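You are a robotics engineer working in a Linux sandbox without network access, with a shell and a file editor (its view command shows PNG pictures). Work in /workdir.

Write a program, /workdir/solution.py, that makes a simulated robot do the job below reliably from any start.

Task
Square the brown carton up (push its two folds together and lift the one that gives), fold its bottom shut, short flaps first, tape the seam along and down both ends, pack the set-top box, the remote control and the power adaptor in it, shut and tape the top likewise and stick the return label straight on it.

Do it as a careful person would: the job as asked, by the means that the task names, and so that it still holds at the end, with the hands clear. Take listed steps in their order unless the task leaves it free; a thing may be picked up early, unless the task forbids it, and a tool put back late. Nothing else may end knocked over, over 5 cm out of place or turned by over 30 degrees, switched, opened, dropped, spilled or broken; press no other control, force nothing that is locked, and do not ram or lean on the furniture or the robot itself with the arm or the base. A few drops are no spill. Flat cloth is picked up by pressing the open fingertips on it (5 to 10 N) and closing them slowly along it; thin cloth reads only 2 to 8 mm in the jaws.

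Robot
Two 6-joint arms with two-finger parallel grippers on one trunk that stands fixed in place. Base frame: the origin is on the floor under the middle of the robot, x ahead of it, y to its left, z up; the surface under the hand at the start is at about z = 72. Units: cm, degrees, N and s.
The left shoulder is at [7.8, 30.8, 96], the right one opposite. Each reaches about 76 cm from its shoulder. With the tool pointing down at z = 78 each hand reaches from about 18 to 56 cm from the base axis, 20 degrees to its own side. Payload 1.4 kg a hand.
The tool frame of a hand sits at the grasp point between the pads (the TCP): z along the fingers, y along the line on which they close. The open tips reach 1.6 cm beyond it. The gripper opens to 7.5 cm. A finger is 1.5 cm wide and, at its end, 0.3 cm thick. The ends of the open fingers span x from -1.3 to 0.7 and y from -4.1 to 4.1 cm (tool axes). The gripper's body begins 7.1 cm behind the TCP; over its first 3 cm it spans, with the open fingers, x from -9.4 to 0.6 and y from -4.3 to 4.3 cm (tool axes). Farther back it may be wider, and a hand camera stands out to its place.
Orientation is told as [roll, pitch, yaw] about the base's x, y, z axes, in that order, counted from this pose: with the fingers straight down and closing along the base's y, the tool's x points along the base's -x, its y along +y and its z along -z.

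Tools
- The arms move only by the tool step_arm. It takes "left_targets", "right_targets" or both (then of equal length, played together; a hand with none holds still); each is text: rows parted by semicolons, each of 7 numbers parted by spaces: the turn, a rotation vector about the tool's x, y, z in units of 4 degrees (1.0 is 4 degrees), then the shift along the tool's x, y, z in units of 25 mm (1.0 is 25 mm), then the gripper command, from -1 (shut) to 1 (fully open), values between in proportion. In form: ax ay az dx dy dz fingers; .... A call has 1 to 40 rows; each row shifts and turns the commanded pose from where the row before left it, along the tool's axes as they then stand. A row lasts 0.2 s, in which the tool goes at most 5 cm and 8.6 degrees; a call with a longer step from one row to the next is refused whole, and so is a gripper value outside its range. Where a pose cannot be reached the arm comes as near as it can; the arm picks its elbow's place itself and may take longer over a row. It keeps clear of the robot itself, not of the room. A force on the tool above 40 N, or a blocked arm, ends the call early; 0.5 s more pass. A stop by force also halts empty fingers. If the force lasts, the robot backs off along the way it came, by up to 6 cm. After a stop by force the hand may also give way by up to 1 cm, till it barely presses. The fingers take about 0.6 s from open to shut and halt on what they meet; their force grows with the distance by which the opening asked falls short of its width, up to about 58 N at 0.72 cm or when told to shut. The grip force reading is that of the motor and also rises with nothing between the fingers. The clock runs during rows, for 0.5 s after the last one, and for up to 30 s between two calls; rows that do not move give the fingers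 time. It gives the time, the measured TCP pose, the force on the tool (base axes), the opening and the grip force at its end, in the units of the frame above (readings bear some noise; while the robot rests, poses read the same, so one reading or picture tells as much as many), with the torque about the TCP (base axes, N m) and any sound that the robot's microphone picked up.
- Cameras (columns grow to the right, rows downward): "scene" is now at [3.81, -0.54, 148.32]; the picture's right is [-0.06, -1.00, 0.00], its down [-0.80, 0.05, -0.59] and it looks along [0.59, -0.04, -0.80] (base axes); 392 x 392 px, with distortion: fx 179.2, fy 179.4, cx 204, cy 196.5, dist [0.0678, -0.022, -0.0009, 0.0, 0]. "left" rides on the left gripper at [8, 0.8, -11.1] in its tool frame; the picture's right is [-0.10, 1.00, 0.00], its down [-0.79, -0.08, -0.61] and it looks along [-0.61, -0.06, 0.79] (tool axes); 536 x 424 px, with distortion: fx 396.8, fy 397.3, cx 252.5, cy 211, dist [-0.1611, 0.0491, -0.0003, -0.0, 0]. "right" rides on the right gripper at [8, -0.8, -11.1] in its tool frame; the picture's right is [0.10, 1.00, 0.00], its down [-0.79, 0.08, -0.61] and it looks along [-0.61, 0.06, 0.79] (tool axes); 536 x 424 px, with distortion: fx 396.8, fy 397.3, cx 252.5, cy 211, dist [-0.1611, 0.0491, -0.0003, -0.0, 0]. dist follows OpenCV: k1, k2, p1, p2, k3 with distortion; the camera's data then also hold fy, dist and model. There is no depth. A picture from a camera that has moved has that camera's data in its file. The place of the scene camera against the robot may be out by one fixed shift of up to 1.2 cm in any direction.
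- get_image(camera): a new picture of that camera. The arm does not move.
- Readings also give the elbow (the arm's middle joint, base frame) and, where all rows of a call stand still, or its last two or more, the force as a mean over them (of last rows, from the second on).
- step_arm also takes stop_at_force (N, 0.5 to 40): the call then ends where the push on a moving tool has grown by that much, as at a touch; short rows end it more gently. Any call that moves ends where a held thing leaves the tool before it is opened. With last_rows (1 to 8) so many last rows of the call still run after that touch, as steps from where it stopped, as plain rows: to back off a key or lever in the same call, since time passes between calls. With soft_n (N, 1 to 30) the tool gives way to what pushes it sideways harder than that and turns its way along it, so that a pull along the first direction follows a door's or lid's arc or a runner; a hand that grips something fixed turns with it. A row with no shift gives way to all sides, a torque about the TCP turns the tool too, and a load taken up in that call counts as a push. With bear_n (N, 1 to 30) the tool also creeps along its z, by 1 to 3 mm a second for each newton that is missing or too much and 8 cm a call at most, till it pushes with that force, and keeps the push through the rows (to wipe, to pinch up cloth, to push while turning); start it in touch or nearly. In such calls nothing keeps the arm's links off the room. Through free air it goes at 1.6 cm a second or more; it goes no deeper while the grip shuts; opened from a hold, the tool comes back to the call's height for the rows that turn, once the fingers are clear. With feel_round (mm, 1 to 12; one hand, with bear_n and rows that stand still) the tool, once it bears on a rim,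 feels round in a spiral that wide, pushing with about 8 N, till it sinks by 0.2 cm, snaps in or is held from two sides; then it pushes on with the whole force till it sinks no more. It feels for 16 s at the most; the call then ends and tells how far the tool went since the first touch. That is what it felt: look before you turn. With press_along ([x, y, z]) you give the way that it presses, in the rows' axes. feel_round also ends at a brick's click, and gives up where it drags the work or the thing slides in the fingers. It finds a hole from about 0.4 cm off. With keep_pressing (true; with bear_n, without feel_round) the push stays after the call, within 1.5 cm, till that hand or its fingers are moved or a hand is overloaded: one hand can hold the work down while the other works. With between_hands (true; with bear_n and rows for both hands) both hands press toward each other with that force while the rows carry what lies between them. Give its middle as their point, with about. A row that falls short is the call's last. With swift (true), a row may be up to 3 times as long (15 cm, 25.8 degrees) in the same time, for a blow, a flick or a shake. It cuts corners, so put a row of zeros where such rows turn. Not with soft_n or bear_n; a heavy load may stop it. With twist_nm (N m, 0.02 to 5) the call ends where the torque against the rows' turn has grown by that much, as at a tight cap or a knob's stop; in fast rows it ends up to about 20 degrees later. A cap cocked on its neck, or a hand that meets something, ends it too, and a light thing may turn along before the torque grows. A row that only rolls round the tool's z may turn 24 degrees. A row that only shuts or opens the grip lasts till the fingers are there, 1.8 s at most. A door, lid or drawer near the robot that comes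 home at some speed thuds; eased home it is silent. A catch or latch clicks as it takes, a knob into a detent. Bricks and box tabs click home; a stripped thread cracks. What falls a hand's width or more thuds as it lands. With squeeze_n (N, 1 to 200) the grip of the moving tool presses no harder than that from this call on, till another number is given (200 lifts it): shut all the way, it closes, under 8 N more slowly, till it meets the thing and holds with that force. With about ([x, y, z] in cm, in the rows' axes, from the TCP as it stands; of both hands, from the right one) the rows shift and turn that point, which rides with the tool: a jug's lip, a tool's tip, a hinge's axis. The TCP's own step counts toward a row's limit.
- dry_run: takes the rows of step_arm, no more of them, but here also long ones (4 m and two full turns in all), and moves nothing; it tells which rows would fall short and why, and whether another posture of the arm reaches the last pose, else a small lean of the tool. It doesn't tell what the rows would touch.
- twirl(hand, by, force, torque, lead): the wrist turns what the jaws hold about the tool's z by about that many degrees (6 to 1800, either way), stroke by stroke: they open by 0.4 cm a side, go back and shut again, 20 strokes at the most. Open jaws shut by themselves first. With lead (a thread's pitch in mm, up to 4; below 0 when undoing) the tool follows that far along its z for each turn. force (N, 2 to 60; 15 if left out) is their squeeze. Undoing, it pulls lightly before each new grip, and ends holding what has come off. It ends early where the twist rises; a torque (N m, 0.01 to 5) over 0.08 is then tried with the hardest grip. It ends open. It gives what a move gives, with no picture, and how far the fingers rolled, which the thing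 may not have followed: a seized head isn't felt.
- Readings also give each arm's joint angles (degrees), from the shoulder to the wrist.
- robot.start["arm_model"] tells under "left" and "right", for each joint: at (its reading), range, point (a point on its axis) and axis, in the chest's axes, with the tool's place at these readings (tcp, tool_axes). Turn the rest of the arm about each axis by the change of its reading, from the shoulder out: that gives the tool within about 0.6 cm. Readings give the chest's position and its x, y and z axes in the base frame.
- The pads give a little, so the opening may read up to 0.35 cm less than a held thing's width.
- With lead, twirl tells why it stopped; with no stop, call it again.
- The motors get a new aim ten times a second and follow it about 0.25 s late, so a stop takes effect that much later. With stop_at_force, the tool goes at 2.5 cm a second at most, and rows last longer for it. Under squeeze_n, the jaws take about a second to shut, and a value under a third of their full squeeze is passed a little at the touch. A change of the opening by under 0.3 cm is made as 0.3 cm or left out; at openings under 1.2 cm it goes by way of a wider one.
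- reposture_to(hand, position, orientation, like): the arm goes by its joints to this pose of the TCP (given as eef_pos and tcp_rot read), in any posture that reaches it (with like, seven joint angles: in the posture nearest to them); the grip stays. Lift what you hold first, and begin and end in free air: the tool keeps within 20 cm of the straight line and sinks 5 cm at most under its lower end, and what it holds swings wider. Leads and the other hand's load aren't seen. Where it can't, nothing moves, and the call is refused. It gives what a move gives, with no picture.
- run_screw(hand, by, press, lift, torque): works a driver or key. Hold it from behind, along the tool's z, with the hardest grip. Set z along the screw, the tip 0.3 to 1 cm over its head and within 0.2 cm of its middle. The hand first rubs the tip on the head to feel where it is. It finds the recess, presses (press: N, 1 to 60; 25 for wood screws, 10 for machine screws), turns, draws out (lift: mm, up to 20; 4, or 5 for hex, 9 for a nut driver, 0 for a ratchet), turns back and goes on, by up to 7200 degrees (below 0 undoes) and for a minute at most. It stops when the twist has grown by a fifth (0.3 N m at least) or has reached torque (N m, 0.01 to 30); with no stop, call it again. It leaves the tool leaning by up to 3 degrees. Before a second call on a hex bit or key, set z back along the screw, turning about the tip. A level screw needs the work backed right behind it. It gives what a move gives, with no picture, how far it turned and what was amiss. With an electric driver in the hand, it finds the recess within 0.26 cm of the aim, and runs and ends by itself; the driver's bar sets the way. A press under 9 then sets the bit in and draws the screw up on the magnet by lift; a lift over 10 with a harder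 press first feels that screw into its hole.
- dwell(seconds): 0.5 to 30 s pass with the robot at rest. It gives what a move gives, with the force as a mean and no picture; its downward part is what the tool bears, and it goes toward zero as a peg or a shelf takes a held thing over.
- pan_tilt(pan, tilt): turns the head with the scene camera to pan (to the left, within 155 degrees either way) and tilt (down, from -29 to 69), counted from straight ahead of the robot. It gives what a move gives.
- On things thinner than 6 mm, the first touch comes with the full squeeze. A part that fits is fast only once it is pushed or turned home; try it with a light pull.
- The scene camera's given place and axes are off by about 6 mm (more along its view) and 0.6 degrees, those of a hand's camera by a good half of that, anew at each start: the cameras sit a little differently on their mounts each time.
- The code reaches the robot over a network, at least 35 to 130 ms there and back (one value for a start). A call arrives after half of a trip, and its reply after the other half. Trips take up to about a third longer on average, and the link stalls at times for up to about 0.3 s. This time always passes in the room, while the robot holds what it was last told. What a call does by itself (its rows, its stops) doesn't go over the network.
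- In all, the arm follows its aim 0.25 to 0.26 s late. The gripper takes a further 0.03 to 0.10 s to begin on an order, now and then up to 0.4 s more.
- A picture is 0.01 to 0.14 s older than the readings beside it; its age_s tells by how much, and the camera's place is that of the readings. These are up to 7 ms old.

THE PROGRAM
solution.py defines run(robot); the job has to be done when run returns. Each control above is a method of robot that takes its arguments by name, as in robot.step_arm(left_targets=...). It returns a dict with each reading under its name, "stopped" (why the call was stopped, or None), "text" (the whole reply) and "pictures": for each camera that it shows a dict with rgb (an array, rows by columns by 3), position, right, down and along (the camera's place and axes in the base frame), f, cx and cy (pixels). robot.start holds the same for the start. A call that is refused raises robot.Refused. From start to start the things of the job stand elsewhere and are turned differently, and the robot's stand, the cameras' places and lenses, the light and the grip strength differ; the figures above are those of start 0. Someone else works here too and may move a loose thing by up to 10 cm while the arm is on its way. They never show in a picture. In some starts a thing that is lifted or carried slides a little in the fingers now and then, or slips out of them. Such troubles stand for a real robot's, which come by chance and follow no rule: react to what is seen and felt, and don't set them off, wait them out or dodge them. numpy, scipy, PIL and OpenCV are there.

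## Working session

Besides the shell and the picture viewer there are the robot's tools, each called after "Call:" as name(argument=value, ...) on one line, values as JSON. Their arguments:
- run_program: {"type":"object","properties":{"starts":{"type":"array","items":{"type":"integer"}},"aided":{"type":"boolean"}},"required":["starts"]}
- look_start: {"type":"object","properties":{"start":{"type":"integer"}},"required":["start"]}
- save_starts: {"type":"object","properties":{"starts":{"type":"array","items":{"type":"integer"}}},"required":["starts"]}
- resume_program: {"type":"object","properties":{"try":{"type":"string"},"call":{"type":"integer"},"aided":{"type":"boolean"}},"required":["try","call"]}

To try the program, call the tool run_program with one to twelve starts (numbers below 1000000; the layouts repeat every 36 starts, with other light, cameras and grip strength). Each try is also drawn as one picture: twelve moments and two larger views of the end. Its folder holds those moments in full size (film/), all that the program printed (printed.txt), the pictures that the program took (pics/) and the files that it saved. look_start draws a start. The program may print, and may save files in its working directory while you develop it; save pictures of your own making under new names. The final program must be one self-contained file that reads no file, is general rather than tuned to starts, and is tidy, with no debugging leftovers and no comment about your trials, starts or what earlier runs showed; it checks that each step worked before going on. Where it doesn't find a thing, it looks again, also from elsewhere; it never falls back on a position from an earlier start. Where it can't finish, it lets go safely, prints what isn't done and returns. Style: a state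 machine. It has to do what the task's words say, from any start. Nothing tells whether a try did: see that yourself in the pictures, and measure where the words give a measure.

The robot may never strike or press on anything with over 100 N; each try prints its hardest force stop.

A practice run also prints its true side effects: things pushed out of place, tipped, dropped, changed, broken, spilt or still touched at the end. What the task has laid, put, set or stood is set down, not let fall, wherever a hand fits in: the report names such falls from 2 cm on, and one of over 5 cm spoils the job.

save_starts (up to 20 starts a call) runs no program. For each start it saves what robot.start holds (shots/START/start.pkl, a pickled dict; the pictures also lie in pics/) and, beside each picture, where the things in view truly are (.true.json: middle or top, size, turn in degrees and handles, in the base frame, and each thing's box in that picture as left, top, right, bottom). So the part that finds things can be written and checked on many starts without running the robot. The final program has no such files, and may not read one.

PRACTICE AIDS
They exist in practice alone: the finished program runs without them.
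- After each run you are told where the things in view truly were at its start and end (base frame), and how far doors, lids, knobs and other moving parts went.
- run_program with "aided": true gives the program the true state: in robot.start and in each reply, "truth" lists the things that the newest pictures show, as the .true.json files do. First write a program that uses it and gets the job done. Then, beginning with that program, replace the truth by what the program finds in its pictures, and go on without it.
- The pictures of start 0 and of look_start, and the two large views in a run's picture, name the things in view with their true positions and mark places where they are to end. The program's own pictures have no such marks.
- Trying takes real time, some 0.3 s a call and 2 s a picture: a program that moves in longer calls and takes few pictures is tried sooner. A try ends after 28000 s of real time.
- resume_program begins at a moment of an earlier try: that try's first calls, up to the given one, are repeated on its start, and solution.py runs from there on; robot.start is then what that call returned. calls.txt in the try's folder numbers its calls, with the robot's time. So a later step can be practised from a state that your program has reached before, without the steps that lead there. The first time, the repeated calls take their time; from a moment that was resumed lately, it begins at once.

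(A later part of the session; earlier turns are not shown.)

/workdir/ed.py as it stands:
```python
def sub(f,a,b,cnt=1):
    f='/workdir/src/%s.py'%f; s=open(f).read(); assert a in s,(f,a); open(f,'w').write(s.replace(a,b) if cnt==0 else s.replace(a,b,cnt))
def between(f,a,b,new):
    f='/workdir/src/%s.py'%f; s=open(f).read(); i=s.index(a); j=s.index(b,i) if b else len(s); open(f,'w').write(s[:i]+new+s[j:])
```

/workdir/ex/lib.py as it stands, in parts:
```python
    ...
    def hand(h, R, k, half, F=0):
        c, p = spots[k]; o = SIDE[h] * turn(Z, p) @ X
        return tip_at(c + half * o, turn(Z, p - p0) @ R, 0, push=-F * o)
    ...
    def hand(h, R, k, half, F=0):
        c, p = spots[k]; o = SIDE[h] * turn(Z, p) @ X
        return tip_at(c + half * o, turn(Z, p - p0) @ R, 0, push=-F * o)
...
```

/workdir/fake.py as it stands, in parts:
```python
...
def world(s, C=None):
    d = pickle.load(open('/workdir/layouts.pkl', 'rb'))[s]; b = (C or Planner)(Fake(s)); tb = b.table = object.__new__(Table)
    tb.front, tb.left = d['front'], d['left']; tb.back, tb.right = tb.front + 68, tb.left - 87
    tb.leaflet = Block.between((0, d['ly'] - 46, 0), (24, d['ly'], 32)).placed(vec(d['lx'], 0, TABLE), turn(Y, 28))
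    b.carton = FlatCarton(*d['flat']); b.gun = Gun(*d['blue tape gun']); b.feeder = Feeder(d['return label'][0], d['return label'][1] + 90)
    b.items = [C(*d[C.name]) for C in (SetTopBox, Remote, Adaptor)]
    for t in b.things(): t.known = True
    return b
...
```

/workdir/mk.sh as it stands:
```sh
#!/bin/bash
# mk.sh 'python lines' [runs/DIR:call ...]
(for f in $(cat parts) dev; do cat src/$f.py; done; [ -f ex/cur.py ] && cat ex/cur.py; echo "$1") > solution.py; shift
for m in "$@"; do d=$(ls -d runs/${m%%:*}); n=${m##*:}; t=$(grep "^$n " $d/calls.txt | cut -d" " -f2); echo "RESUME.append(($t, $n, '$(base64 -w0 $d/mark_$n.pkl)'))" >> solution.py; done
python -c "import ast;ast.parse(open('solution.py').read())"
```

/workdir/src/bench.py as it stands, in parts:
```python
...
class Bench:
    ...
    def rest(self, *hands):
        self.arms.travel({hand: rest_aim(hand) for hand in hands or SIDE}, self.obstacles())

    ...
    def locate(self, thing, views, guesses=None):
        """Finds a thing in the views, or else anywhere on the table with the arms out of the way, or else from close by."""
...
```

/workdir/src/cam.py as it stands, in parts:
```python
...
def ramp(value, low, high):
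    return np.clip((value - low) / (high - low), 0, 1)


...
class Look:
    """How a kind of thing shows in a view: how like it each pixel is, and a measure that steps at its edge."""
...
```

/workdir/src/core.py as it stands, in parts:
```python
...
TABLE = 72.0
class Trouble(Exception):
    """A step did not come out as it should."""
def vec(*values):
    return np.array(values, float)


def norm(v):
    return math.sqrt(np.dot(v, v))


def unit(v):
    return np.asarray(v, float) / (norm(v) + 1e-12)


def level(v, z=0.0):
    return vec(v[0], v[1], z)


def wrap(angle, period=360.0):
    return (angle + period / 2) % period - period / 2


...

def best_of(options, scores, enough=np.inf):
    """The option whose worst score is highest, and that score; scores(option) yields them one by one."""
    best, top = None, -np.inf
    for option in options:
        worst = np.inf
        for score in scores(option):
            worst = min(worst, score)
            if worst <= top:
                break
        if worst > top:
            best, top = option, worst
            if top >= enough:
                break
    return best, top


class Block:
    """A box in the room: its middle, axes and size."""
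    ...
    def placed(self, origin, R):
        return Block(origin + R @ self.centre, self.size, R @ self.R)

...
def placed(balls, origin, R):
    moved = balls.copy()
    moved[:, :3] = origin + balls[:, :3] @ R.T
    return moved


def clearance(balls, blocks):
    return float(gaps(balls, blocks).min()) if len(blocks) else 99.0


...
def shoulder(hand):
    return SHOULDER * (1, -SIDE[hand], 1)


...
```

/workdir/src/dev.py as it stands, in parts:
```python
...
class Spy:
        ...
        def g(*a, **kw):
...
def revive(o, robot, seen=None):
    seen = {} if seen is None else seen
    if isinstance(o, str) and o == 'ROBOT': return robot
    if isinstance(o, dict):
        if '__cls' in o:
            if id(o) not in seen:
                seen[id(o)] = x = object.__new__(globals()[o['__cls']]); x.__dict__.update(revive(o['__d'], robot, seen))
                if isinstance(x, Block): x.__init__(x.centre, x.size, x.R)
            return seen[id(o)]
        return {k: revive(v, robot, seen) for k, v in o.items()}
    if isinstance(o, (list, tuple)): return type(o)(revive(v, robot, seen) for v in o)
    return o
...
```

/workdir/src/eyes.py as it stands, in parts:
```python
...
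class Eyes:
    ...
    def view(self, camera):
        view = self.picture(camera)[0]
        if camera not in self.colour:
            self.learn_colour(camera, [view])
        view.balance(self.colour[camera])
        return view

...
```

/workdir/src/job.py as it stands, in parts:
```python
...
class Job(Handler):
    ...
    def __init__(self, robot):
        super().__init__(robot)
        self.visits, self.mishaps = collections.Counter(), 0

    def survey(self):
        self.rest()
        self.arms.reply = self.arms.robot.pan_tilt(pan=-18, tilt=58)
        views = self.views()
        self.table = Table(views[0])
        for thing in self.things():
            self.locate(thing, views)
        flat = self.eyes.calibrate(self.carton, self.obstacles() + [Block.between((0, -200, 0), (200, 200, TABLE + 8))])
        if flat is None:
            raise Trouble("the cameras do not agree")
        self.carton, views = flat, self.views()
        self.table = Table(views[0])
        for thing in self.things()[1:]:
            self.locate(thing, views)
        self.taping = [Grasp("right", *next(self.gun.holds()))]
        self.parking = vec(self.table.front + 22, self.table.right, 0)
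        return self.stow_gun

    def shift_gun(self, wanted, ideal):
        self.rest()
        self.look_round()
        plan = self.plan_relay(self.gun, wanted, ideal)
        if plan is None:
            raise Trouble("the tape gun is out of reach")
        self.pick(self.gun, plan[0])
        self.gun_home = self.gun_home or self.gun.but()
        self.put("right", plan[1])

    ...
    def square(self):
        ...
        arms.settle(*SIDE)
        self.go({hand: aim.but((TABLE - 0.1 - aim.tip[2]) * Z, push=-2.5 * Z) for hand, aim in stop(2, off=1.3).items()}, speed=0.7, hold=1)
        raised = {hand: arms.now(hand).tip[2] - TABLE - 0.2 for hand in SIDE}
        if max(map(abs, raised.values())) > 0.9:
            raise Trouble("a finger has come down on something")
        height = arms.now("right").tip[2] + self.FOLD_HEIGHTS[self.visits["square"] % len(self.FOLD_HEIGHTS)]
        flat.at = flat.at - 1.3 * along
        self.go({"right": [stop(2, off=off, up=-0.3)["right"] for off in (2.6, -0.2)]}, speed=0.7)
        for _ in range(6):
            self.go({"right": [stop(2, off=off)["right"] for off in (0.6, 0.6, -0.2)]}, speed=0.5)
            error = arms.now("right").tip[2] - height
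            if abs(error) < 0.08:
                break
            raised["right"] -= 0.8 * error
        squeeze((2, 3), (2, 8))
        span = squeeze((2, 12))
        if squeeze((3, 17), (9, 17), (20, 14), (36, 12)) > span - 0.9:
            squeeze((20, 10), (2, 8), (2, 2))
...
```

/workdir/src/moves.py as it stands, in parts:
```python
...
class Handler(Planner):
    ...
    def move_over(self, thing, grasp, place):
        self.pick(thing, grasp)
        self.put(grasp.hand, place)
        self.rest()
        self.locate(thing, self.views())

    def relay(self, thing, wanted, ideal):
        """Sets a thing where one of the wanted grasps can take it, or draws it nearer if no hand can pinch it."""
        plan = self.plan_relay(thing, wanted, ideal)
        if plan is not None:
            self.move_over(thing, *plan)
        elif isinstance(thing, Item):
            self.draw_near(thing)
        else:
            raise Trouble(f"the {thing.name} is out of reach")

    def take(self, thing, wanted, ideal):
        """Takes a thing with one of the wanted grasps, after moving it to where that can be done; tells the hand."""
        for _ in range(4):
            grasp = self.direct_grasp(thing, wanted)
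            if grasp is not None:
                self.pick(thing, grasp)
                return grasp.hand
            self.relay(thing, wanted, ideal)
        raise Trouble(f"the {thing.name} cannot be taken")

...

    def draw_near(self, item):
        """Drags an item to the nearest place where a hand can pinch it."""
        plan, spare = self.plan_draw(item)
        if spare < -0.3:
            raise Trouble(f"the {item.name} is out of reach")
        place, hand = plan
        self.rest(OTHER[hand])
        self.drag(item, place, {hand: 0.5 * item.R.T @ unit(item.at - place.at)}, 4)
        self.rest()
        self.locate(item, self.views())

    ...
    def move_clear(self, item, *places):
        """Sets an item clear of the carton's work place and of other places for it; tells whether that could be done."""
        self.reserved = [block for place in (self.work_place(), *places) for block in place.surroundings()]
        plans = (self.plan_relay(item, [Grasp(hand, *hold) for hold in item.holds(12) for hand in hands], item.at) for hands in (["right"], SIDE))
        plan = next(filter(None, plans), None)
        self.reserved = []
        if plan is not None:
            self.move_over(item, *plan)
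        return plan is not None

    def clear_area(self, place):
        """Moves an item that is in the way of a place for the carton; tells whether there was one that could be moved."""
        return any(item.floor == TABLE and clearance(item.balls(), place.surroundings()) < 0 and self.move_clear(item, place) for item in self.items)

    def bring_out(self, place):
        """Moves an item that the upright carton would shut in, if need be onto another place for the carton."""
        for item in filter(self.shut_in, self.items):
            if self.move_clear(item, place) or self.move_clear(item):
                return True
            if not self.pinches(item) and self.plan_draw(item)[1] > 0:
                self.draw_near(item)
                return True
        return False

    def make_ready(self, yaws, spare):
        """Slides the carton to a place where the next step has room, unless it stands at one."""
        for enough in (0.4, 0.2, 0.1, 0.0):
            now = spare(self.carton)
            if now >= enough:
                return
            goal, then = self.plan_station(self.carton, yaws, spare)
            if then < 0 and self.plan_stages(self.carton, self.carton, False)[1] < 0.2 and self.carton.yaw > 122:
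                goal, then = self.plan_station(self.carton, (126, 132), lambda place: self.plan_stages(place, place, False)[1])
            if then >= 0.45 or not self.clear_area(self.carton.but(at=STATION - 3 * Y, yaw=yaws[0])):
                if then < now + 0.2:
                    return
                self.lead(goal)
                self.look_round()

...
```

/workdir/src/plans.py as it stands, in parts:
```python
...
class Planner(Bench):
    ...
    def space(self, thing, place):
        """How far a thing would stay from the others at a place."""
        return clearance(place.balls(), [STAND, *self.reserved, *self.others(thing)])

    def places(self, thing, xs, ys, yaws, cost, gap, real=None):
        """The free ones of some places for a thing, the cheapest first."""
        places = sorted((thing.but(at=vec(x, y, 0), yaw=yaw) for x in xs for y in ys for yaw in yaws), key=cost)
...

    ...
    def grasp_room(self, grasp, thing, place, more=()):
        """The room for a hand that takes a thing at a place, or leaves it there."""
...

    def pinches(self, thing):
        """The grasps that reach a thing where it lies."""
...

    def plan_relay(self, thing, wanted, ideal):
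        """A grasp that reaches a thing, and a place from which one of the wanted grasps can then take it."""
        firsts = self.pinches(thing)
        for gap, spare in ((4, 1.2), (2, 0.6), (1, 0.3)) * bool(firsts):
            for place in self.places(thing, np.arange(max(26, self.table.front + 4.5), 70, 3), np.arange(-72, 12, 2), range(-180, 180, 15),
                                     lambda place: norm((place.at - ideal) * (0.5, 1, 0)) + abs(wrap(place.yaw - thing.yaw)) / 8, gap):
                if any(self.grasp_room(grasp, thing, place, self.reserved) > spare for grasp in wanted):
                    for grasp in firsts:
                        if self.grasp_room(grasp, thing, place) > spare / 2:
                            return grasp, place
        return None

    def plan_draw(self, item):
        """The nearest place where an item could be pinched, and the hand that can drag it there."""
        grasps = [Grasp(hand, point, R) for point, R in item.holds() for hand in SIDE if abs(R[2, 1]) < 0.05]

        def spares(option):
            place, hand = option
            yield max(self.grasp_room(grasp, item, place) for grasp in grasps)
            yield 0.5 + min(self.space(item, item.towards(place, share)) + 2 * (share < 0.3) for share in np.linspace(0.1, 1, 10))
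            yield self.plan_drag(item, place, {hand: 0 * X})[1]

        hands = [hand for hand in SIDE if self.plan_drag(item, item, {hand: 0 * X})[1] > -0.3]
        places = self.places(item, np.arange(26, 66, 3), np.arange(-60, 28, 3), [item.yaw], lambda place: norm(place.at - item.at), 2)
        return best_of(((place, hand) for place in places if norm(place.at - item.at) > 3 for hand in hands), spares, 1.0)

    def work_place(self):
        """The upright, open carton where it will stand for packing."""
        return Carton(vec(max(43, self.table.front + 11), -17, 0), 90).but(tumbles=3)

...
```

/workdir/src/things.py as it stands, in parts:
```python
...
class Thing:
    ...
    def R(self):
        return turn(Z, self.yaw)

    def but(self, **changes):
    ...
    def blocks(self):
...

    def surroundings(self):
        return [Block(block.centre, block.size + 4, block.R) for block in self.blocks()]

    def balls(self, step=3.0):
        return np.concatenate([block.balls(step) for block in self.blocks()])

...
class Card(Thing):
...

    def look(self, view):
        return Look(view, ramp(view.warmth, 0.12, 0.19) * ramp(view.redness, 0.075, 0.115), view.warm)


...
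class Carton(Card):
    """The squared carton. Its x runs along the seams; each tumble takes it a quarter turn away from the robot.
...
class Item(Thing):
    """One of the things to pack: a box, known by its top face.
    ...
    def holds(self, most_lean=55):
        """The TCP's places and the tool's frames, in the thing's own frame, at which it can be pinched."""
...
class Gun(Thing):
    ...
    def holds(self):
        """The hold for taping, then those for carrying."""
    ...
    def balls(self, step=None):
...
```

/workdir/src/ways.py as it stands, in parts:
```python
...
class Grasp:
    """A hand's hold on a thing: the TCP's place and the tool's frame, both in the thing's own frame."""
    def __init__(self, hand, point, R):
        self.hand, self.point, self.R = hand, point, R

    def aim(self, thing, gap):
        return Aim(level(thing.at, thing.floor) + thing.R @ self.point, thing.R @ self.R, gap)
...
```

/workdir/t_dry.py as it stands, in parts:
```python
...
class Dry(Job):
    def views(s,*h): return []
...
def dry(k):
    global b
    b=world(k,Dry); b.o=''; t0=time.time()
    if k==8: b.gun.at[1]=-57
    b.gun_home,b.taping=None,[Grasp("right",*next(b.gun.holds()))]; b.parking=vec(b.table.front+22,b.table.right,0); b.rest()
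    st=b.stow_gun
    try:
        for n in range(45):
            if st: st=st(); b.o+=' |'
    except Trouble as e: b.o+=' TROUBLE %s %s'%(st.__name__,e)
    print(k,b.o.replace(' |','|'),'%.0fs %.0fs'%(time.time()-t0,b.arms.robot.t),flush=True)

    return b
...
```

```bash
cd /workdir && cat > /tmp/e.py <<'EOF'
from ed import *
sub('things','''    def look(self, view):
        return Look(view, ramp(-view.warmth, 0.15, 0.3), -view.warm)''','''    def surroundings(self):
        return [Block((-4, -1.7, TABLE), (28, 20, 8)).placed(self.at, self.R)]

    def look(self, view):
        return Look(view, ramp(-view.warmth, 0.15, 0.3), -view.warm)''')
sub('moves','for place in (self.work_place(), *places) for block','for place in (self.work_place(), self.gun, *places) for block')
sub('moves',"""Sets an item clear of the carton's work place and of other places for it; tells""","""Sets an item clear of the carton's work place, the gun and some other places; tells""")
sub('plans','''        return Carton(vec(max(43, self.table.front + 11), -17, 0), 90).but(tumbles=3)''','''        x = max(43, self.table.front + 11)
        return Carton(vec(x, 0.6 * x - 43, 0), 90).but(tumbles=3)''')
between('moves','''        """Sets a thing where one of the wanted grasps can take it, or draws''','''    def take(self''','''        """Sets a thing where one of the wanted grasps can take it; else draws it nearer, or moves an item from beside it."""
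        plan = self.plan_relay(thing, wanted, ideal)
        if plan is not None:
            self.move_over(thing, *plan)
        elif not (isinstance(thing, Item) and not self.pinches(thing) and self.draw_near(thing, 0.3)):
            ground = Item(thing.at + 5 * unit(level(ideal - thing.at))).but(size=vec(20, 20, 3))
            others = sorted((item for item in self.items if item.floor == TABLE and item is not thing), key=lambda item: norm(item.at - ground.at))
            if not any(clearance(item.balls(), ground.blocks()) < 2 and self.move_clear(item, ground) for item in others):
                if not (isinstance(thing, Item) and self.draw_near(thing, -0.3)):
                    raise Trouble(f"the {thing.name} is out of reach")

''')
sub('moves','for _ in range(4):\n            grasp = self.direct_grasp','for _ in range(6):\n            grasp = self.direct_grasp')
between('moves','''    def draw_near(self, item):''','''        place, hand = plan''','''    def draw_near(self, item, least):
        """Drags an item to the nearest place where a hand can pinch it; tells whether there was the room to."""
        plan, spare = self.plan_draw(item)
        if spare < least:
            return False
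''')
sub('moves','''        self.rest()
        self.locate(item, self.views())

    def lead''','''        self.rest()
        self.locate(item, self.views())
        return True

    def lead''')
between('moves','''        for item in filter(self.shut_in, self.items):''','''    def make_ready''','''        return any(self.move_clear(item, place) or self.move_clear(item) or (not self.pinches(item) and self.draw_near(item, 0))
                   for item in filter(self.shut_in, self.items))

''')
EOF
python - < /tmp/e.py;  export OMP_NUM_THREADS=1; (timeout 500 python t_dry.py 35 16 > /tmp/a.txt 2>&1 &  timeout 500 python t_dry.py 26 > /tmp/b.txt 2>&1; wait); cat /tmp/a.txt /tmp/b.txt | cut -c1-900
```

```text
35  R38/2.5| drag6||| t45,-23,85/0.4|| R38/2.5| f-0.1| s45,-27,124/-0.3 !r-1 R55/1.5>39,-46 TROUBLE fold_long no free way for the right arm 119s 211s
16  R38/2.5| L0/2.5>39,4| R12/1.3>30,-56| drag25| drag22||| t45,-15,85/1.2|| R38/2.2| f0.7| s45,-17,136/0.5 f1.3| T0.8 R15/1.4|| t45,-15,95/0.5| t45,-15,85/0.6|| R14/0.5>33,-34 R0/2.0 P0.6| R8/0.5 P0.8| R12/2.5 P0.4|| f0.7| s45,-19,136/0.5 f1.2| T0.8 R15/1.4|| L1.2| ~1.9|| R20/2.5| 55s 905s
```

```bash
cd /workdir && cat > /tmp/e.py <<'EOF'
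from ed import *
sub('moves','for place in (self.work_place(), self.gun, *places) for block','for place in (self.work_place(), *places) for block')
sub('moves',"""Sets an item clear of the carton's work place, the gun and some other places; tells""","""Sets an item clear of the carton's work place and of some other places; tells""")
sub('moves','''"""Moves an item that is in the way of a place for the carton; tells''','''"""Moves an item that is in the way of a place for a thing; tells''')
sub('job','''        if plan is None:
            raise Trouble("the tape gun is out of reach")''','''        while plan is None and self.clear_area(self.gun):
            plan = self.plan_relay(self.gun, wanted, ideal)
        if plan is None:
            raise Trouble("the tape gun is out of reach")''')
EOF
python - < /tmp/e.py; sed -i "s/            if st: st=st(); b.o+=' |'/            if st: t1=time.time(); st=st(); b.o+=' |'+'(%.0fs)'%(time.time()-t1)*(time.time()-t1>15); open(f'\/tmp\/dry{k}.txt','w').write(b.o+'\\\\n')/" t_dry.py;  export OMP_NUM_THREADS=1; (timeout 280 python t_dry.py 35 > /tmp/a.txt 2>&1 &  timeout 280 python t_dry.py 26 > /tmp/b.txt 2>&1; wait); cat /tmp/a.txt /tmp/b.txt /tmp/dry26.txt | cut -c1-900
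```

```text
35  R38/2.5| R12/2.5>45,-62| drag5||| t45,-15,85/1.2|| R12/0.6>45,-52 R38/2.5| f0.7| s45,-17,136/0.5 f1.3| T0.8 R15/1.2|| t49,-15,95/0.5| t45,-15,85/2.1|| R0/2.2 P0.6| L0/2.3>39,6 R8/1.5 P0.8| L40/0.8>39,6 R12/2.5 P0.4|| f0.7| s45,-19,136/0.5 f1.2| T0.8 R15/1.2|| L1.2| ~1.9|| R38/2.2| 37s 898s
 R38/2.4 | drag10 | | | t49,-9,85/0.6 | | R30/0.4 | f0.7 | s49,-15,136/0.1 f1.3 |(47s) T0.3 s49,-15,142/2.1 R15/2.2 | | s49,-25,85/0.2 t53,-9,95/1.2 | t49,-13,85/1.5 | |
```

```bash
cd /workdir && cat > t_a.py <<'EOF'
from t_dry import *
b=world(26,Dry); b.gun.at,b.gun.yaw=vec(48,-56,0),30
def T(f):
    t=time.time(); r=f(); return r,round(time.time()-t)
for name,c in (('flat',b.carton),('work',b.work_place().but(known=True,LENGTH=25.6,WIDTH=18.8)),('real',Carton(vec(49,-13,0),85).but(tumbles=3,known=True))):
    b.carton=c
    for it in b.items:
        p,t1=T(lambda:b.pinches(it)); print(name,it.name,[(g.hand[0],round(math.degrees(math.acos(-g.R[2,2]))),round(b.grasp_room(g,it,it),1)) for g in p][:4],t1,end=' ')
        if not p: (pl,sp),t2=T(lambda:b.plan_draw(it)); print('draw',pl and (pl[0].at[:2],pl[1]),round(sp,2),t2,end='')
        print(flush=True)
EOF
OMP_NUM_THREADS=1 timeout 400 python t_a.py
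```

```text
flat set-top box [('l', 40, 0.4), ('l', 40, 0.4)] 0 
flat remote control [('l', 12, 1.7), ('l', 25, 2.5), ('l', 40, 2.5), ('l', 14, 2.5)] 0 
flat power adaptor [('l', 0, 1.6), ('l', 0, 2.5), ('l', 12, 0.6), ('l', 12, 2.3)] 0 
work set-top box [('l', 40, 0.4), ('l', 40, 0.4)] 0 
work remote control [('l', 12, 1.7), ('l', 25, 2.5), ('l', 40, 2.5), ('l', 14, 2.5)] 0 
work power adaptor [('l', 0, 1.6), ('l', 0, 2.5), ('l', 12, 2.3), ('l', 12, 2.5)] 0 
real set-top box [('l', 40, 0.4), ('l', 40, 0.4)] 0 
real remote control [('l', 12, 1.7), ('l', 25, 2.5), ('l', 40, 2.5), ('l', 14, 2.5)] 0 
real power adaptor [('l', 0, 1.6), ('l', 0, 2.5), ('l', 12, 2.3), ('l', 12, 2.5)] 0 
```

```bash
cd /workdir && cat > /tmp/e.py <<'EOF'
from ed import *
between('plans','''        firsts = self.pinches(thing)
''','''    def plan_draw''','''        firsts = self.pinches(thing)

        def cost(place):
            return norm((place.at - ideal) * (0.5, 1, 0)) + abs(wrap(place.yaw - thing.yaw)) / 8

        def best_grasp(grasps, place, enough, more=()):
            return best_of(grasps, lambda grasp: [self.grasp_room(grasp, thing, place, more)], enough)

        def spares(place):
            yield min(max(grasp.reach - norm(level(place.at - shoulder(grasp.hand))) for grasp in grasps) for grasps in (firsts, wanted))
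            yield 0.3 * self.space(thing, place)
            yield best_grasp(wanted, place, 1.2, self.reserved)[1]
            yield 2 * best_grasp(firsts, place, 0.6)[1]

        if not firsts or not wanted:
            return None
        xs = np.arange(max(26, self.table.front + 4.5), 70, 3)
        place, spare = best_of(self.places(thing, xs, np.arange(-72, 12, 2), range(-180, 180, 15), cost, 1), spares, 1.2, 0.3)
        return place and (best_grasp(firsts, place, 0.6)[0], place)

''')
sub('plans','place, spare = best_of(self.places(thing, xs','place, _ = best_of(self.places(thing, xs')
sub('core','''def best_of(options, scores, enough=np.inf):''','''def best_of(options, scores, enough=np.inf, least=-np.inf):''')
sub('core','best, top = None, -np.inf','best, top = None, least')
sub('ways','''        self.hand, self.point, self.R = hand, point, R
''','''        self.hand, self.point, self.R = hand, point, R
        self.reach = 53 + 28 * norm(level(R[:, 2])) + norm(level(point))
''')
sub('moves','''        plan = self.plan_relay(thing, wanted, ideal)
        if plan is not None:
            self.move_over(thing, *plan)
        elif not (isinstance''','''        plan, hands = self.plan_relay(thing, wanted, ideal), {grasp.hand for grasp in wanted}
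        if plan is None and not any(grasp.hand in hands for grasp in self.pinches(thing)):
            plan = self.plan_relay(thing, [Grasp(hand, *hold) for hold in thing.holds() for hand in hands], ideal)
        if plan is not None:
            self.move_over(thing, *plan)
        elif not (isinstance''')
sub('dev',"                if isinstance(x, Block): x.__init__(x.centre, x.size, x.R)","                if isinstance(x, Block): x.__init__(x.centre, x.size, x.R)\n                if isinstance(x, Grasp): x.__init__(x.hand, x.point, x.R)")
sub('plans','''        return best_of(((place, hand) for place in places if norm(place.at - item.at) > 3 for hand in hands), spares, 1.0)''','''        return best_of(((place, hand) for place in places if norm(place.at - item.at) > 3 for hand in hands), spares, 1.0, -0.3)''')
sub('moves','''        if spare < least:
            return False''','''        if spare <= least:
            return False''')
EOF
python - < /tmp/e.py; export OMP_NUM_THREADS=1; (timeout 280 python t_dry.py 35 7 > /tmp/a.txt 2>&1 &  timeout 280 python t_dry.py 26 > /tmp/b.txt 2>&1; wait); cat /tmp/a.txt /tmp/b.txt /tmp/dry26.txt | cut -c1-900
```

```text
35  R38/2.5| R0/2.5>39,-62| drag5||| t45,-15,85/1.2|| R38/2.5| f0.7| s45,-17,136/0.5 f1.3| T0.8 R15/1.4|| t49,-15,95/0.5| t45,-15,85/2.1|| R0/2.5 P0.6| L0/2.3>39,6 R8/1.5 P0.8| L40/0.8>39,6 R12/2.5 P0.4|| f0.7| s45,-19,136/0.5 f1.2| T0.8 R15/1.4|| L1.2| ~1.9|| R38/2.4| 30s 880s
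7  R38/2.5| drag11||| t47,-11,85/1.2|| R38/2.0| f0.7| s47,-9,142/0.5 f1.4|(48s) T0.5 R15/1.7|| t51,-11,95/0.5| t45,-15,85/2.1|| R12/0.5>40,6 R0/2.5 P0.6| L25/1.2>40,6 R8/1.5 P0.8| L55/1.7>40,8 R12/1.3 P0.4|| f0.7| s45,-19,136/0.4 f1.2|(76s) T0.8 R15/1.7|| L1.2| ~1.9|| R20/2.5| 147s 891s
26  R38/2.4| drag10||| t49,-9,85/0.6|| R30/0.4| f0.7| s49,-15,136/0.1 f1.3|(40s) T0.3 s49,-15,142/2.1 R15/2.2|| s49,-25,85/0.2 t53,-9,95/1.2| t49,-13,85/1.5|| L40/0.4>42,8 R14/0.4>42,-34 R0/2.5 P0.6|(19s) L40/2.5>42,6 R12/1.8 P0.3| L12/2.5>42,10 R14/1.5 P0.4|| f0.7| s49,-9,142/0.1 s49,-15,142/2.1 f1.5|(57s) T0.8 R15/2.2|| L1.1| ~1.1 ~0.7|| R38/2.5| 148s 961s
 R38/2.4 | drag10 | | | t49,-9,85/0.6 | | R30/0.4 | f0.7 | s49,-15,136/0.1 f1.3 |(40s) T0.3 s49,-15,142/2.1 R15/2.2 | | s49,-25,85/0.2 t53,-9,95/1.2 | t49,-13,85/1.5 | | L40/0.4>42,8 R14/0.4>42,-34 R0/2.5 P0.6 |(19s) L40/2.5>42,6 R12/1.8 P0.3 | L12/2.5>42,10 R14/1.5 P0.4 | | f0.7 | s49,-9,142/0.1 s49,-15,142/2.1 f1.5 |(57s) T0.8 R15/2.2 | | L1.1 | ~1.1 ~0.7 | | R38/2.5 |
```

```bash
cd /workdir && rm -f ex/cur.py && ./mk.sh "MOST_TROUBLES=5"
```

```text
(no output)
```

Call:
run_program(starts=[16,25,7,2,26,35,4,6,11,12], aided=true)

```text
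start 16: the program ran to its end; ended at 1084 s after 631 calls; force stops 0; side effects: none; picture: runs/156_start16/film.png
truly, at the start (base frame, cm): brown carton middle [44.7, -26.7, 72.2], turned 1.0 degrees; set-top box middle [35.2, -2.7, 73.4], turned 25.0 degrees; brown carton inside top [44.7, -30.9, 79.8], turned 1.0 degrees; remote control middle [35.8, 10.9, 73.0], turned 17.0 degrees; power adaptor middle [53.5, -8.4, 73.5], turned -162.0 degrees; return label middle [52.4, 8.6, 79.5], turned -90.0 degrees; brown carton left bottom flap middle [41.2, -35.0, 72.8], turned to 0.0 degrees (shut 90.0, open 0.0); brown carton left wall middle [41.2, -26.7, 72.8], turned to 2.0 degrees (shut 90.0, open 0.0); brown carton front bottom flap middle [44.8, -35.3, 72.2], turned to 0.0 degrees (shut 90.0, open 0.0); brown carton left top flap middle [41.1, -18.5, 72.8], turned to 0.0 degrees (shut 90.0, open 0.0); brown carton front top flap middle [44.6, -18.1, 72.2], turned to 0.0 degrees (shut 90.0, open 0.0); brown carton back bottom flap middle [59.7, -35.2, 73.1], turned to 0.0 degrees (shut 90.0, open 0.0); brown carton back wall middle [59.7, -26.6, 73.1], turned to 178.0 degrees (shut 90.0, open 0.0); blue tape gun middle [52.7, -53.0, 74.9], turned 19.0 degrees; brown carton back top flap middle [59.6, -17.9, 73.1], turned to 0.0 degrees (shut 90.0, open 0.0)
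truly, at the end (base frame, cm): brown carton middle [49.5, -13.2, 77.0], turned -48.0 degrees; remote control middle [48.3, -16.9, 73.7], turned -47.0 degrees; return label middle [52.4, 8.6, 79.5], turned -90.0 degrees; brown carton right top flap middle [48.9, -24.2, 81.3], turned to 91.6 degrees (shut 90.0, open 0.0); brown carton right wall middle [51.6, -26.9, 77.0], turned to 87.5 degrees (shut 90.0, open 0.0); brown carton front top flap middle [47.3, -15.3, 84.1], turned to 53.4 degrees (shut 90.0, open 0.0); carton leaflet middle [81.7, -26.0, 85.3], turned -87.0 degrees; brown carton right bottom flap middle [48.9, -24.2, 72.5], turned to 89.7 degrees (shut 90.0, open 0.0); brown carton left top flap middle [39.2, -13.0, 80.9], turned to 98.5 degrees (shut 90.0, open 0.0); brown carton front bottom flap middle [46.7, -15.8, 72.2], turned to 90.0 degrees (shut 90.0, open 0.0)
truly, parts that move: brown carton left bottom flap turns from 90 (shut) to 0 (open) degrees: 0 at the start, 0 to 159.2 on the way, 89.7 at the end; brown carton left wall turns from 90 (shut) to 0 (open) degrees: 2 at the start, 2 to 135 on the way, 87.5 at the end; brown carton front bottom flap turns from 90 (shut) to 0 (open) degrees: 0 at the start, -0.4 to 90.5 on the way, 90 at the end; brown carton left top flap turns from 90 (shut) to 0 (open) degrees: 0 at the start, 0 to 161.7 on the way, 98.5 at the end; brown carton front top flap turns from 90 (shut) to 0 (open) degrees: 0 at the start, -1.5 to 90.5 on the way, 53.4 at the end; brown carton back bottom flap turns from 90 (shut) to 0 (open) degrees: 0 at the start, 0 to 90.4 on the way, 90.1 at the end; brown carton back wall turns from 90 (shut) to 0 (open) degrees: 178 at the start, 45 to 178 on the way, 92.5 at the end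; brown carton back top flap turns from 90 (shut) to 0 (open) degrees: 0 at the start, -2.9 to 90.4 on the way, 53.3 at the end
gauge 1.0 -0.5
40 stow_gun; 62 make_room: flat e[-0.0 -0.0 -0.5] w2
86 make_room: flat e[-0.0 -0.0 -0.5] w2
109 make_room: flat? w2
120 make_room: flat e[-1.3 0.8 -10.3] w2
132 make_room: flat e[-0.2 0.2 -0.2] w2
square: a finger has slipped off its fold
134 square: flat e[-1.0 1.5 0.8] w2
155 square: T0 @40,-18,109 e[-0.1 0.2 -0.1 0.0] w93/95 f0,0,0,0
176 tumble: T0 @45,-15,85 e[0.5 -0.2 -4.6 -2.7] w86/95 f-,0,0,0
189 tumble: T1 @45,-15,88 e[0.4 -0.2 0.0 0.3] w86/85 f-,0,0,0
191 fetch_gun; lag-2.6..-0.3>152 218 fold_short: T1 @45,-15,89 e[0.5 0.4 0.0 2.4] w87/90 f-,99,0,0
lag-1.8..-0.2>90 243 fold_long: T1 @44,-17,143 e[-0.7 -0.2 0.0 4.0] w87/90 f97,92,53,53
#357 snap; 281 tape: T1 @45,-17,139 e[-0.2 1.4 0.0 -2.5] w87/90 f97,92,90,90
360 check_tape: T1 @45,-18,144 e[-0.2 -0.3 0.0 3.3] w87/90 f97,92,90,90
369 tumble: T1 @45,-15,95 e[0.2 -0.1 4.7 -0.8] w87/90 f-,90,-,-
399 tumble: T2 @45,-15,85 e[0.9 -0.3 2.8 1.9] w88/90 f-,0,-,1
413 tumble: T3 @44,-15,86 e[0.0 -0.0 0.2 2.8] w88/90 f-,0,-,1
pack: the set-top box has been moved
415 pack: T3 @44,-15,85 e[0.2 -0.1 0.2 2.2] w88/90 f-,0,-,1 
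426 pack: T3 @44,-15,85 e[1.3 -0.2 0.2 1.9] w87/90 f0,0,-2,0 set[-0.4 -3.2 2.1 -0]
455 pack: T3 @43,-15,84 e[0.4 -0.1 0.2 1.3] w87/90 f0,0,-2,0 set[-0.4 -2.9 2.1 -1] rem[-1.6 3.9 1.7 -0]
pack: the power adaptor has been moved
487 pack: T3 @43,-15,86 e[0.2 -0.0 0.2 2.5] w87/90 f-,0,-,0 rem[-1.6 4.0 1.7 -2]
pack: the power adaptor has been moved
497 pack: T3 @43,-15,84 e[0.2 -0.1 0.2 1.3] w87/90 f-,0,-,0 rem[-1.5 4.0 1.7 -0]
pack: the power adaptor has been moved
510 pack: T3 @43,-15,85 e[0.1 -0.1 0.2 2.0] w87/90 f-,0,-,0 rem[-1.6 4.1 1.7 -1]
521 pack: T3 @43,-15,85 e[0.2 -0.0 0.2 2.0] w87/90 f0,0,-2,0 set[-0.3 -2.8 2.1 -2] rem[-1.7 4.1 1.7 -1] pow[0.1 -3.0 5.0 -89]
546 pack: T3 @43,-15,85 e[0.2 0.0 0.2 2.0] w87/90 f-,0,-,0 set[-0.3 -2.8 2.1 -2] rem[-1.7 4.1 1.7 -1] pow[0.1 -3.0 5.0 -89]
lag-2.0..-0.2>152 547 fold_short: T3 @43,-14,87 e[-0.0 0.1 0.2 4.2] w88/90 f-,92,-,0
lag-1.9..-0.3>90 572 fold_long: T3 @44,-19,134 e[-0.7 0.2 0.2 2.1] w88/90 f98,92,53,53
STOP 630 row 1 (right hand): the held thing left the tool
tape: an arm was stopped on its way
gave up
611 tape: T3 @44,-19,134 e[-0.7 0.2 0.2 2.1] w88/90 f98,92,53,53
Not done: shut and tape its top

start 25: the program ran to its end; ended at 1632 s after 914 calls; force stops 0; side effects: none; picture: runs/156_start25/film.png
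truly, at the start (base frame, cm): brown carton middle [50.3, -9.9, 72.2], turned -79.0 degrees; set-top box middle [47.8, 10.9, 73.4], turned 116.0 degrees; brown carton inside top [46.2, -10.7, 79.8], turned -79.0 degrees; remote control middle [46.2, 22.4, 73.0], turned -160.0 degrees; power adaptor middle [69.9, -10.1, 73.5], turned -78.0 degrees; return label middle [59.5, 13.8, 79.5], turned -106.0 degrees; brown carton front bottom flap middle [41.9, -11.5, 72.2], turned to 0.0 degrees (shut 90.0, open 0.0); brown carton left bottom flap middle [41.6, -8.0, 72.8], turned to 0.0 degrees (shut 90.0, open 0.0); brown carton back bottom flap middle [44.8, -26.3, 73.1], turned to 0.0 degrees (shut 90.0, open 0.0); brown carton left wall middle [49.6, -6.4, 72.8], turned to 2.0 degrees (shut 90.0, open 0.0); brown carton back wall middle [53.2, -24.6, 73.1], turned to 178.0 degrees (shut 90.0, open 0.0); brown carton left top flap middle [57.7, -4.8, 72.8], turned to 0.0 degrees (shut 90.0, open 0.0); brown carton front top flap middle [58.8, -8.2, 72.2], turned to 0.0 degrees (shut 90.0, open 0.0); brown carton back top flap middle [61.7, -22.9, 73.1], turned to 0.0 degrees (shut 90.0, open 0.0)
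truly, at the end (base frame, cm): return label middle [43.9, -18.6, 82.0], turned -129.0 degrees; brown carton back wall middle [41.3, -21.8, 77.0], turned to 92.5 degrees (shut 90.0, open 0.0); brown carton back top flap middle [43.7, -18.8, 81.8], turned to 90.1 degrees (shut 90.0, open 0.0)
truly, parts that move: brown carton front bottom flap turns from 90 (shut) to 0 (open) degrees: 0 at the start, -1.9 to 90.4 on the way, 90 at the end; brown carton left bottom flap turns from 90 (shut) to 0 (open) degrees: 0 at the start, 0 to 154.6 on the way, 89.7 at the end; brown carton back bottom flap turns from 90 (shut) to 0 (open) degrees: 0 at the start, -1.9 to 90.4 on the way, 90 at the end; brown carton left wall turns from 90 (shut) to 0 (open) degrees: 2 at the start, 2 to 135 on the way, 87.5 at the end; brown carton back wall turns from 90 (shut) to 0 (open) degrees: 178 at the start, 45 to 178 on the way, 92.5 at the end; brown carton left top flap turns from 90 (shut) to 0 (open) degrees: 0 at the start, 0 to 163.1 on the way, 99.2 at the end; brown carton front top flap turns from 90 (shut) to 0 (open) degrees: 0 at the start, -0.8 to 90.5 on the way, 90.3 at the end; brown carton back top flap turns from 90 (shut) to 0 (open) degrees: 0 at the start, -0.4 to 90.4 on the way, 90.1 at the end
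gauge 1.2 0.3
40 stow_gun; make_room: the power adaptor has been moved
65 make_room: ?
77 make_room: flat e[-1.5 -1.5 0.0] w2
89 make_room: flat e[-0.0 -0.1 -0.1] w2
91 square: T0 @52,-13,86 e[0.2 -0.2 -0.1 0.3] w93/95 f-,0,-,0
116 tumble: T0 @47,-11,85 e[0.5 0.1 -4.6 -2.1] w86/94 f-,0,0,-
132 tumble: T1 @47,-11,88 e[0.1 0.1 0.0 0.5] w86/85 f-,0,0,-
134 fetch_gun; lag-1.8..-0.1>152 160 fold_short: T1 @47,-11,88 e[0.3 0.0 0.0 1.6] w88/90 f-,95,-0,-
lag-1.7..-0.3>90 187 fold_long: ?
#300 snap; 225 tape: T1 @47,-8,142 e[-0.1 0.7 0.0 -0.0] w87/90 f94,95,90,90
303 check_tape: ?
313 tumble: ?
344 tumble: T2 @47,-15,85 e[1.1 -0.4 2.8 3.0] w87/90 f-,-0,-,1
358 tumble: T3 @46,-15,84 e[0.1 -0.0 0.2 2.2] w87/90 f-,-0,-,1
360 pack: T3 @46,-15,84 e[1.4 -0.2 0.2 3.0] w87/90 f-0,-0,-1,-0 set[0.2 -3.3 2.1 -0]
419 pack: T3 @45,-15,83 e[0.1 -0.1 0.2 1.7] w87/90 f-0,-0,-1,-0 set[0.2 -2.5 2.1 -0] rem[-0.3 3.9 1.7 -0]
pack: the power adaptor cannot be taken
476 pack: T3 @45,-15,84 e[1.7 0.5 0.2 10.7] w87/90 f-,-0,-,-0 rem[-1.7 2.3 1.7 -9]
pack: the power adaptor cannot be taken
550 pack: T3 @44,-15,74 e[0.2 -0.1 0.2 1.8] w87/90 f-,-0,-1,-0 rem[-0.3 3.8 1.7 1]
627 pack: T3 @44,-15,74 e[0.2 -0.1 0.2 1.2] w87/90 f-0,-0,-1,-0 set[0.1 -2.7 2.1 0] rem[-0.3 3.8 1.7 1] pow[0.3 0.1 5.0 89]
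659 pack: T3 @44,-15,74 e[0.2 -0.1 0.2 1.2] w87/90 f-,-0,-1,-0 set[0.1 -2.7 2.1 0] rem[-0.3 3.8 1.7 1] pow[0.3 0.1 5.0 89]
lag-1.6..0.3>152 660 fold_short: T3 @44,-15,76 e[0.2 -0.0 0.2 3.4] w87/90 f-,93,-1,0
lag-1.3..-0.4>90 686 fold_long: T3 @47,-15,143 e[-0.5 0.1 0.2 1.0] w88/90 f-,93,-,53
#775 snap, rip; #821 snap; 740 tape: T3 @47,-15,142 e[-0.0 0.3 0.2 -0.0] w88/90 f99,93,90,90
824 check_tape: T3 @47,-15,144 e[-0.4 0.2 0.2 1.2] w88/90 f-,-,-,90
834 peel; 850 stick; 871 press: L[-0.4 -3.5 5.0] y-1 t0
889 return_gun; The carton is packed, taped and labelled.

start 7: the program ran to its end; ended at 1429 s after 861 calls; force stops 0; side effects: none; picture: runs/156_start7/film.png
truly, at the start (base frame, cm): brown carton middle [48.5, -9.6, 72.2], turned -100.0 degrees; set-top box middle [45.8, 9.5, 73.4], turned 164.0 degrees; brown carton inside top [44.4, -8.9, 79.8], turned -100.0 degrees; remote control middle [60.8, 17.8, 73.0], turned 33.0 degrees; power adaptor middle [64.4, 5.8, 73.5], turned 103.0 degrees; return label middle [73.9, 13.3, 79.5], turned -89.0 degrees; brown carton front bottom flap middle [40.0, -8.2, 72.2], turned to 0.0 degrees (shut 90.0, open 0.0); brown carton back bottom flap middle [37.5, -22.9, 73.1], turned to 0.0 degrees (shut 90.0, open 0.0); brown carton left bottom flap middle [41.0, -4.8, 72.8], turned to 0.0 degrees (shut 90.0, open 0.0); brown carton back wall middle [46.0, -24.4, 73.1], turned to 178.0 degrees (shut 90.0, open 0.0); brown carton left wall middle [49.1, -6.2, 72.8], turned to 2.0 degrees (shut 90.0, open 0.0); brown carton front top flap middle [57.0, -11.1, 72.2], turned to 0.0 degrees (shut 90.0, open 0.0); brown carton back top flap middle [54.5, -25.9, 73.1], turned to 0.0 degrees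 (shut 90.0, open 0.0); brown carton left top flap middle [57.2, -7.6, 72.8], turned to 0.0 degrees (shut 90.0, open 0.0); blue tape gun middle [58.7, -42.3, 74.9], turned 8.0 degrees
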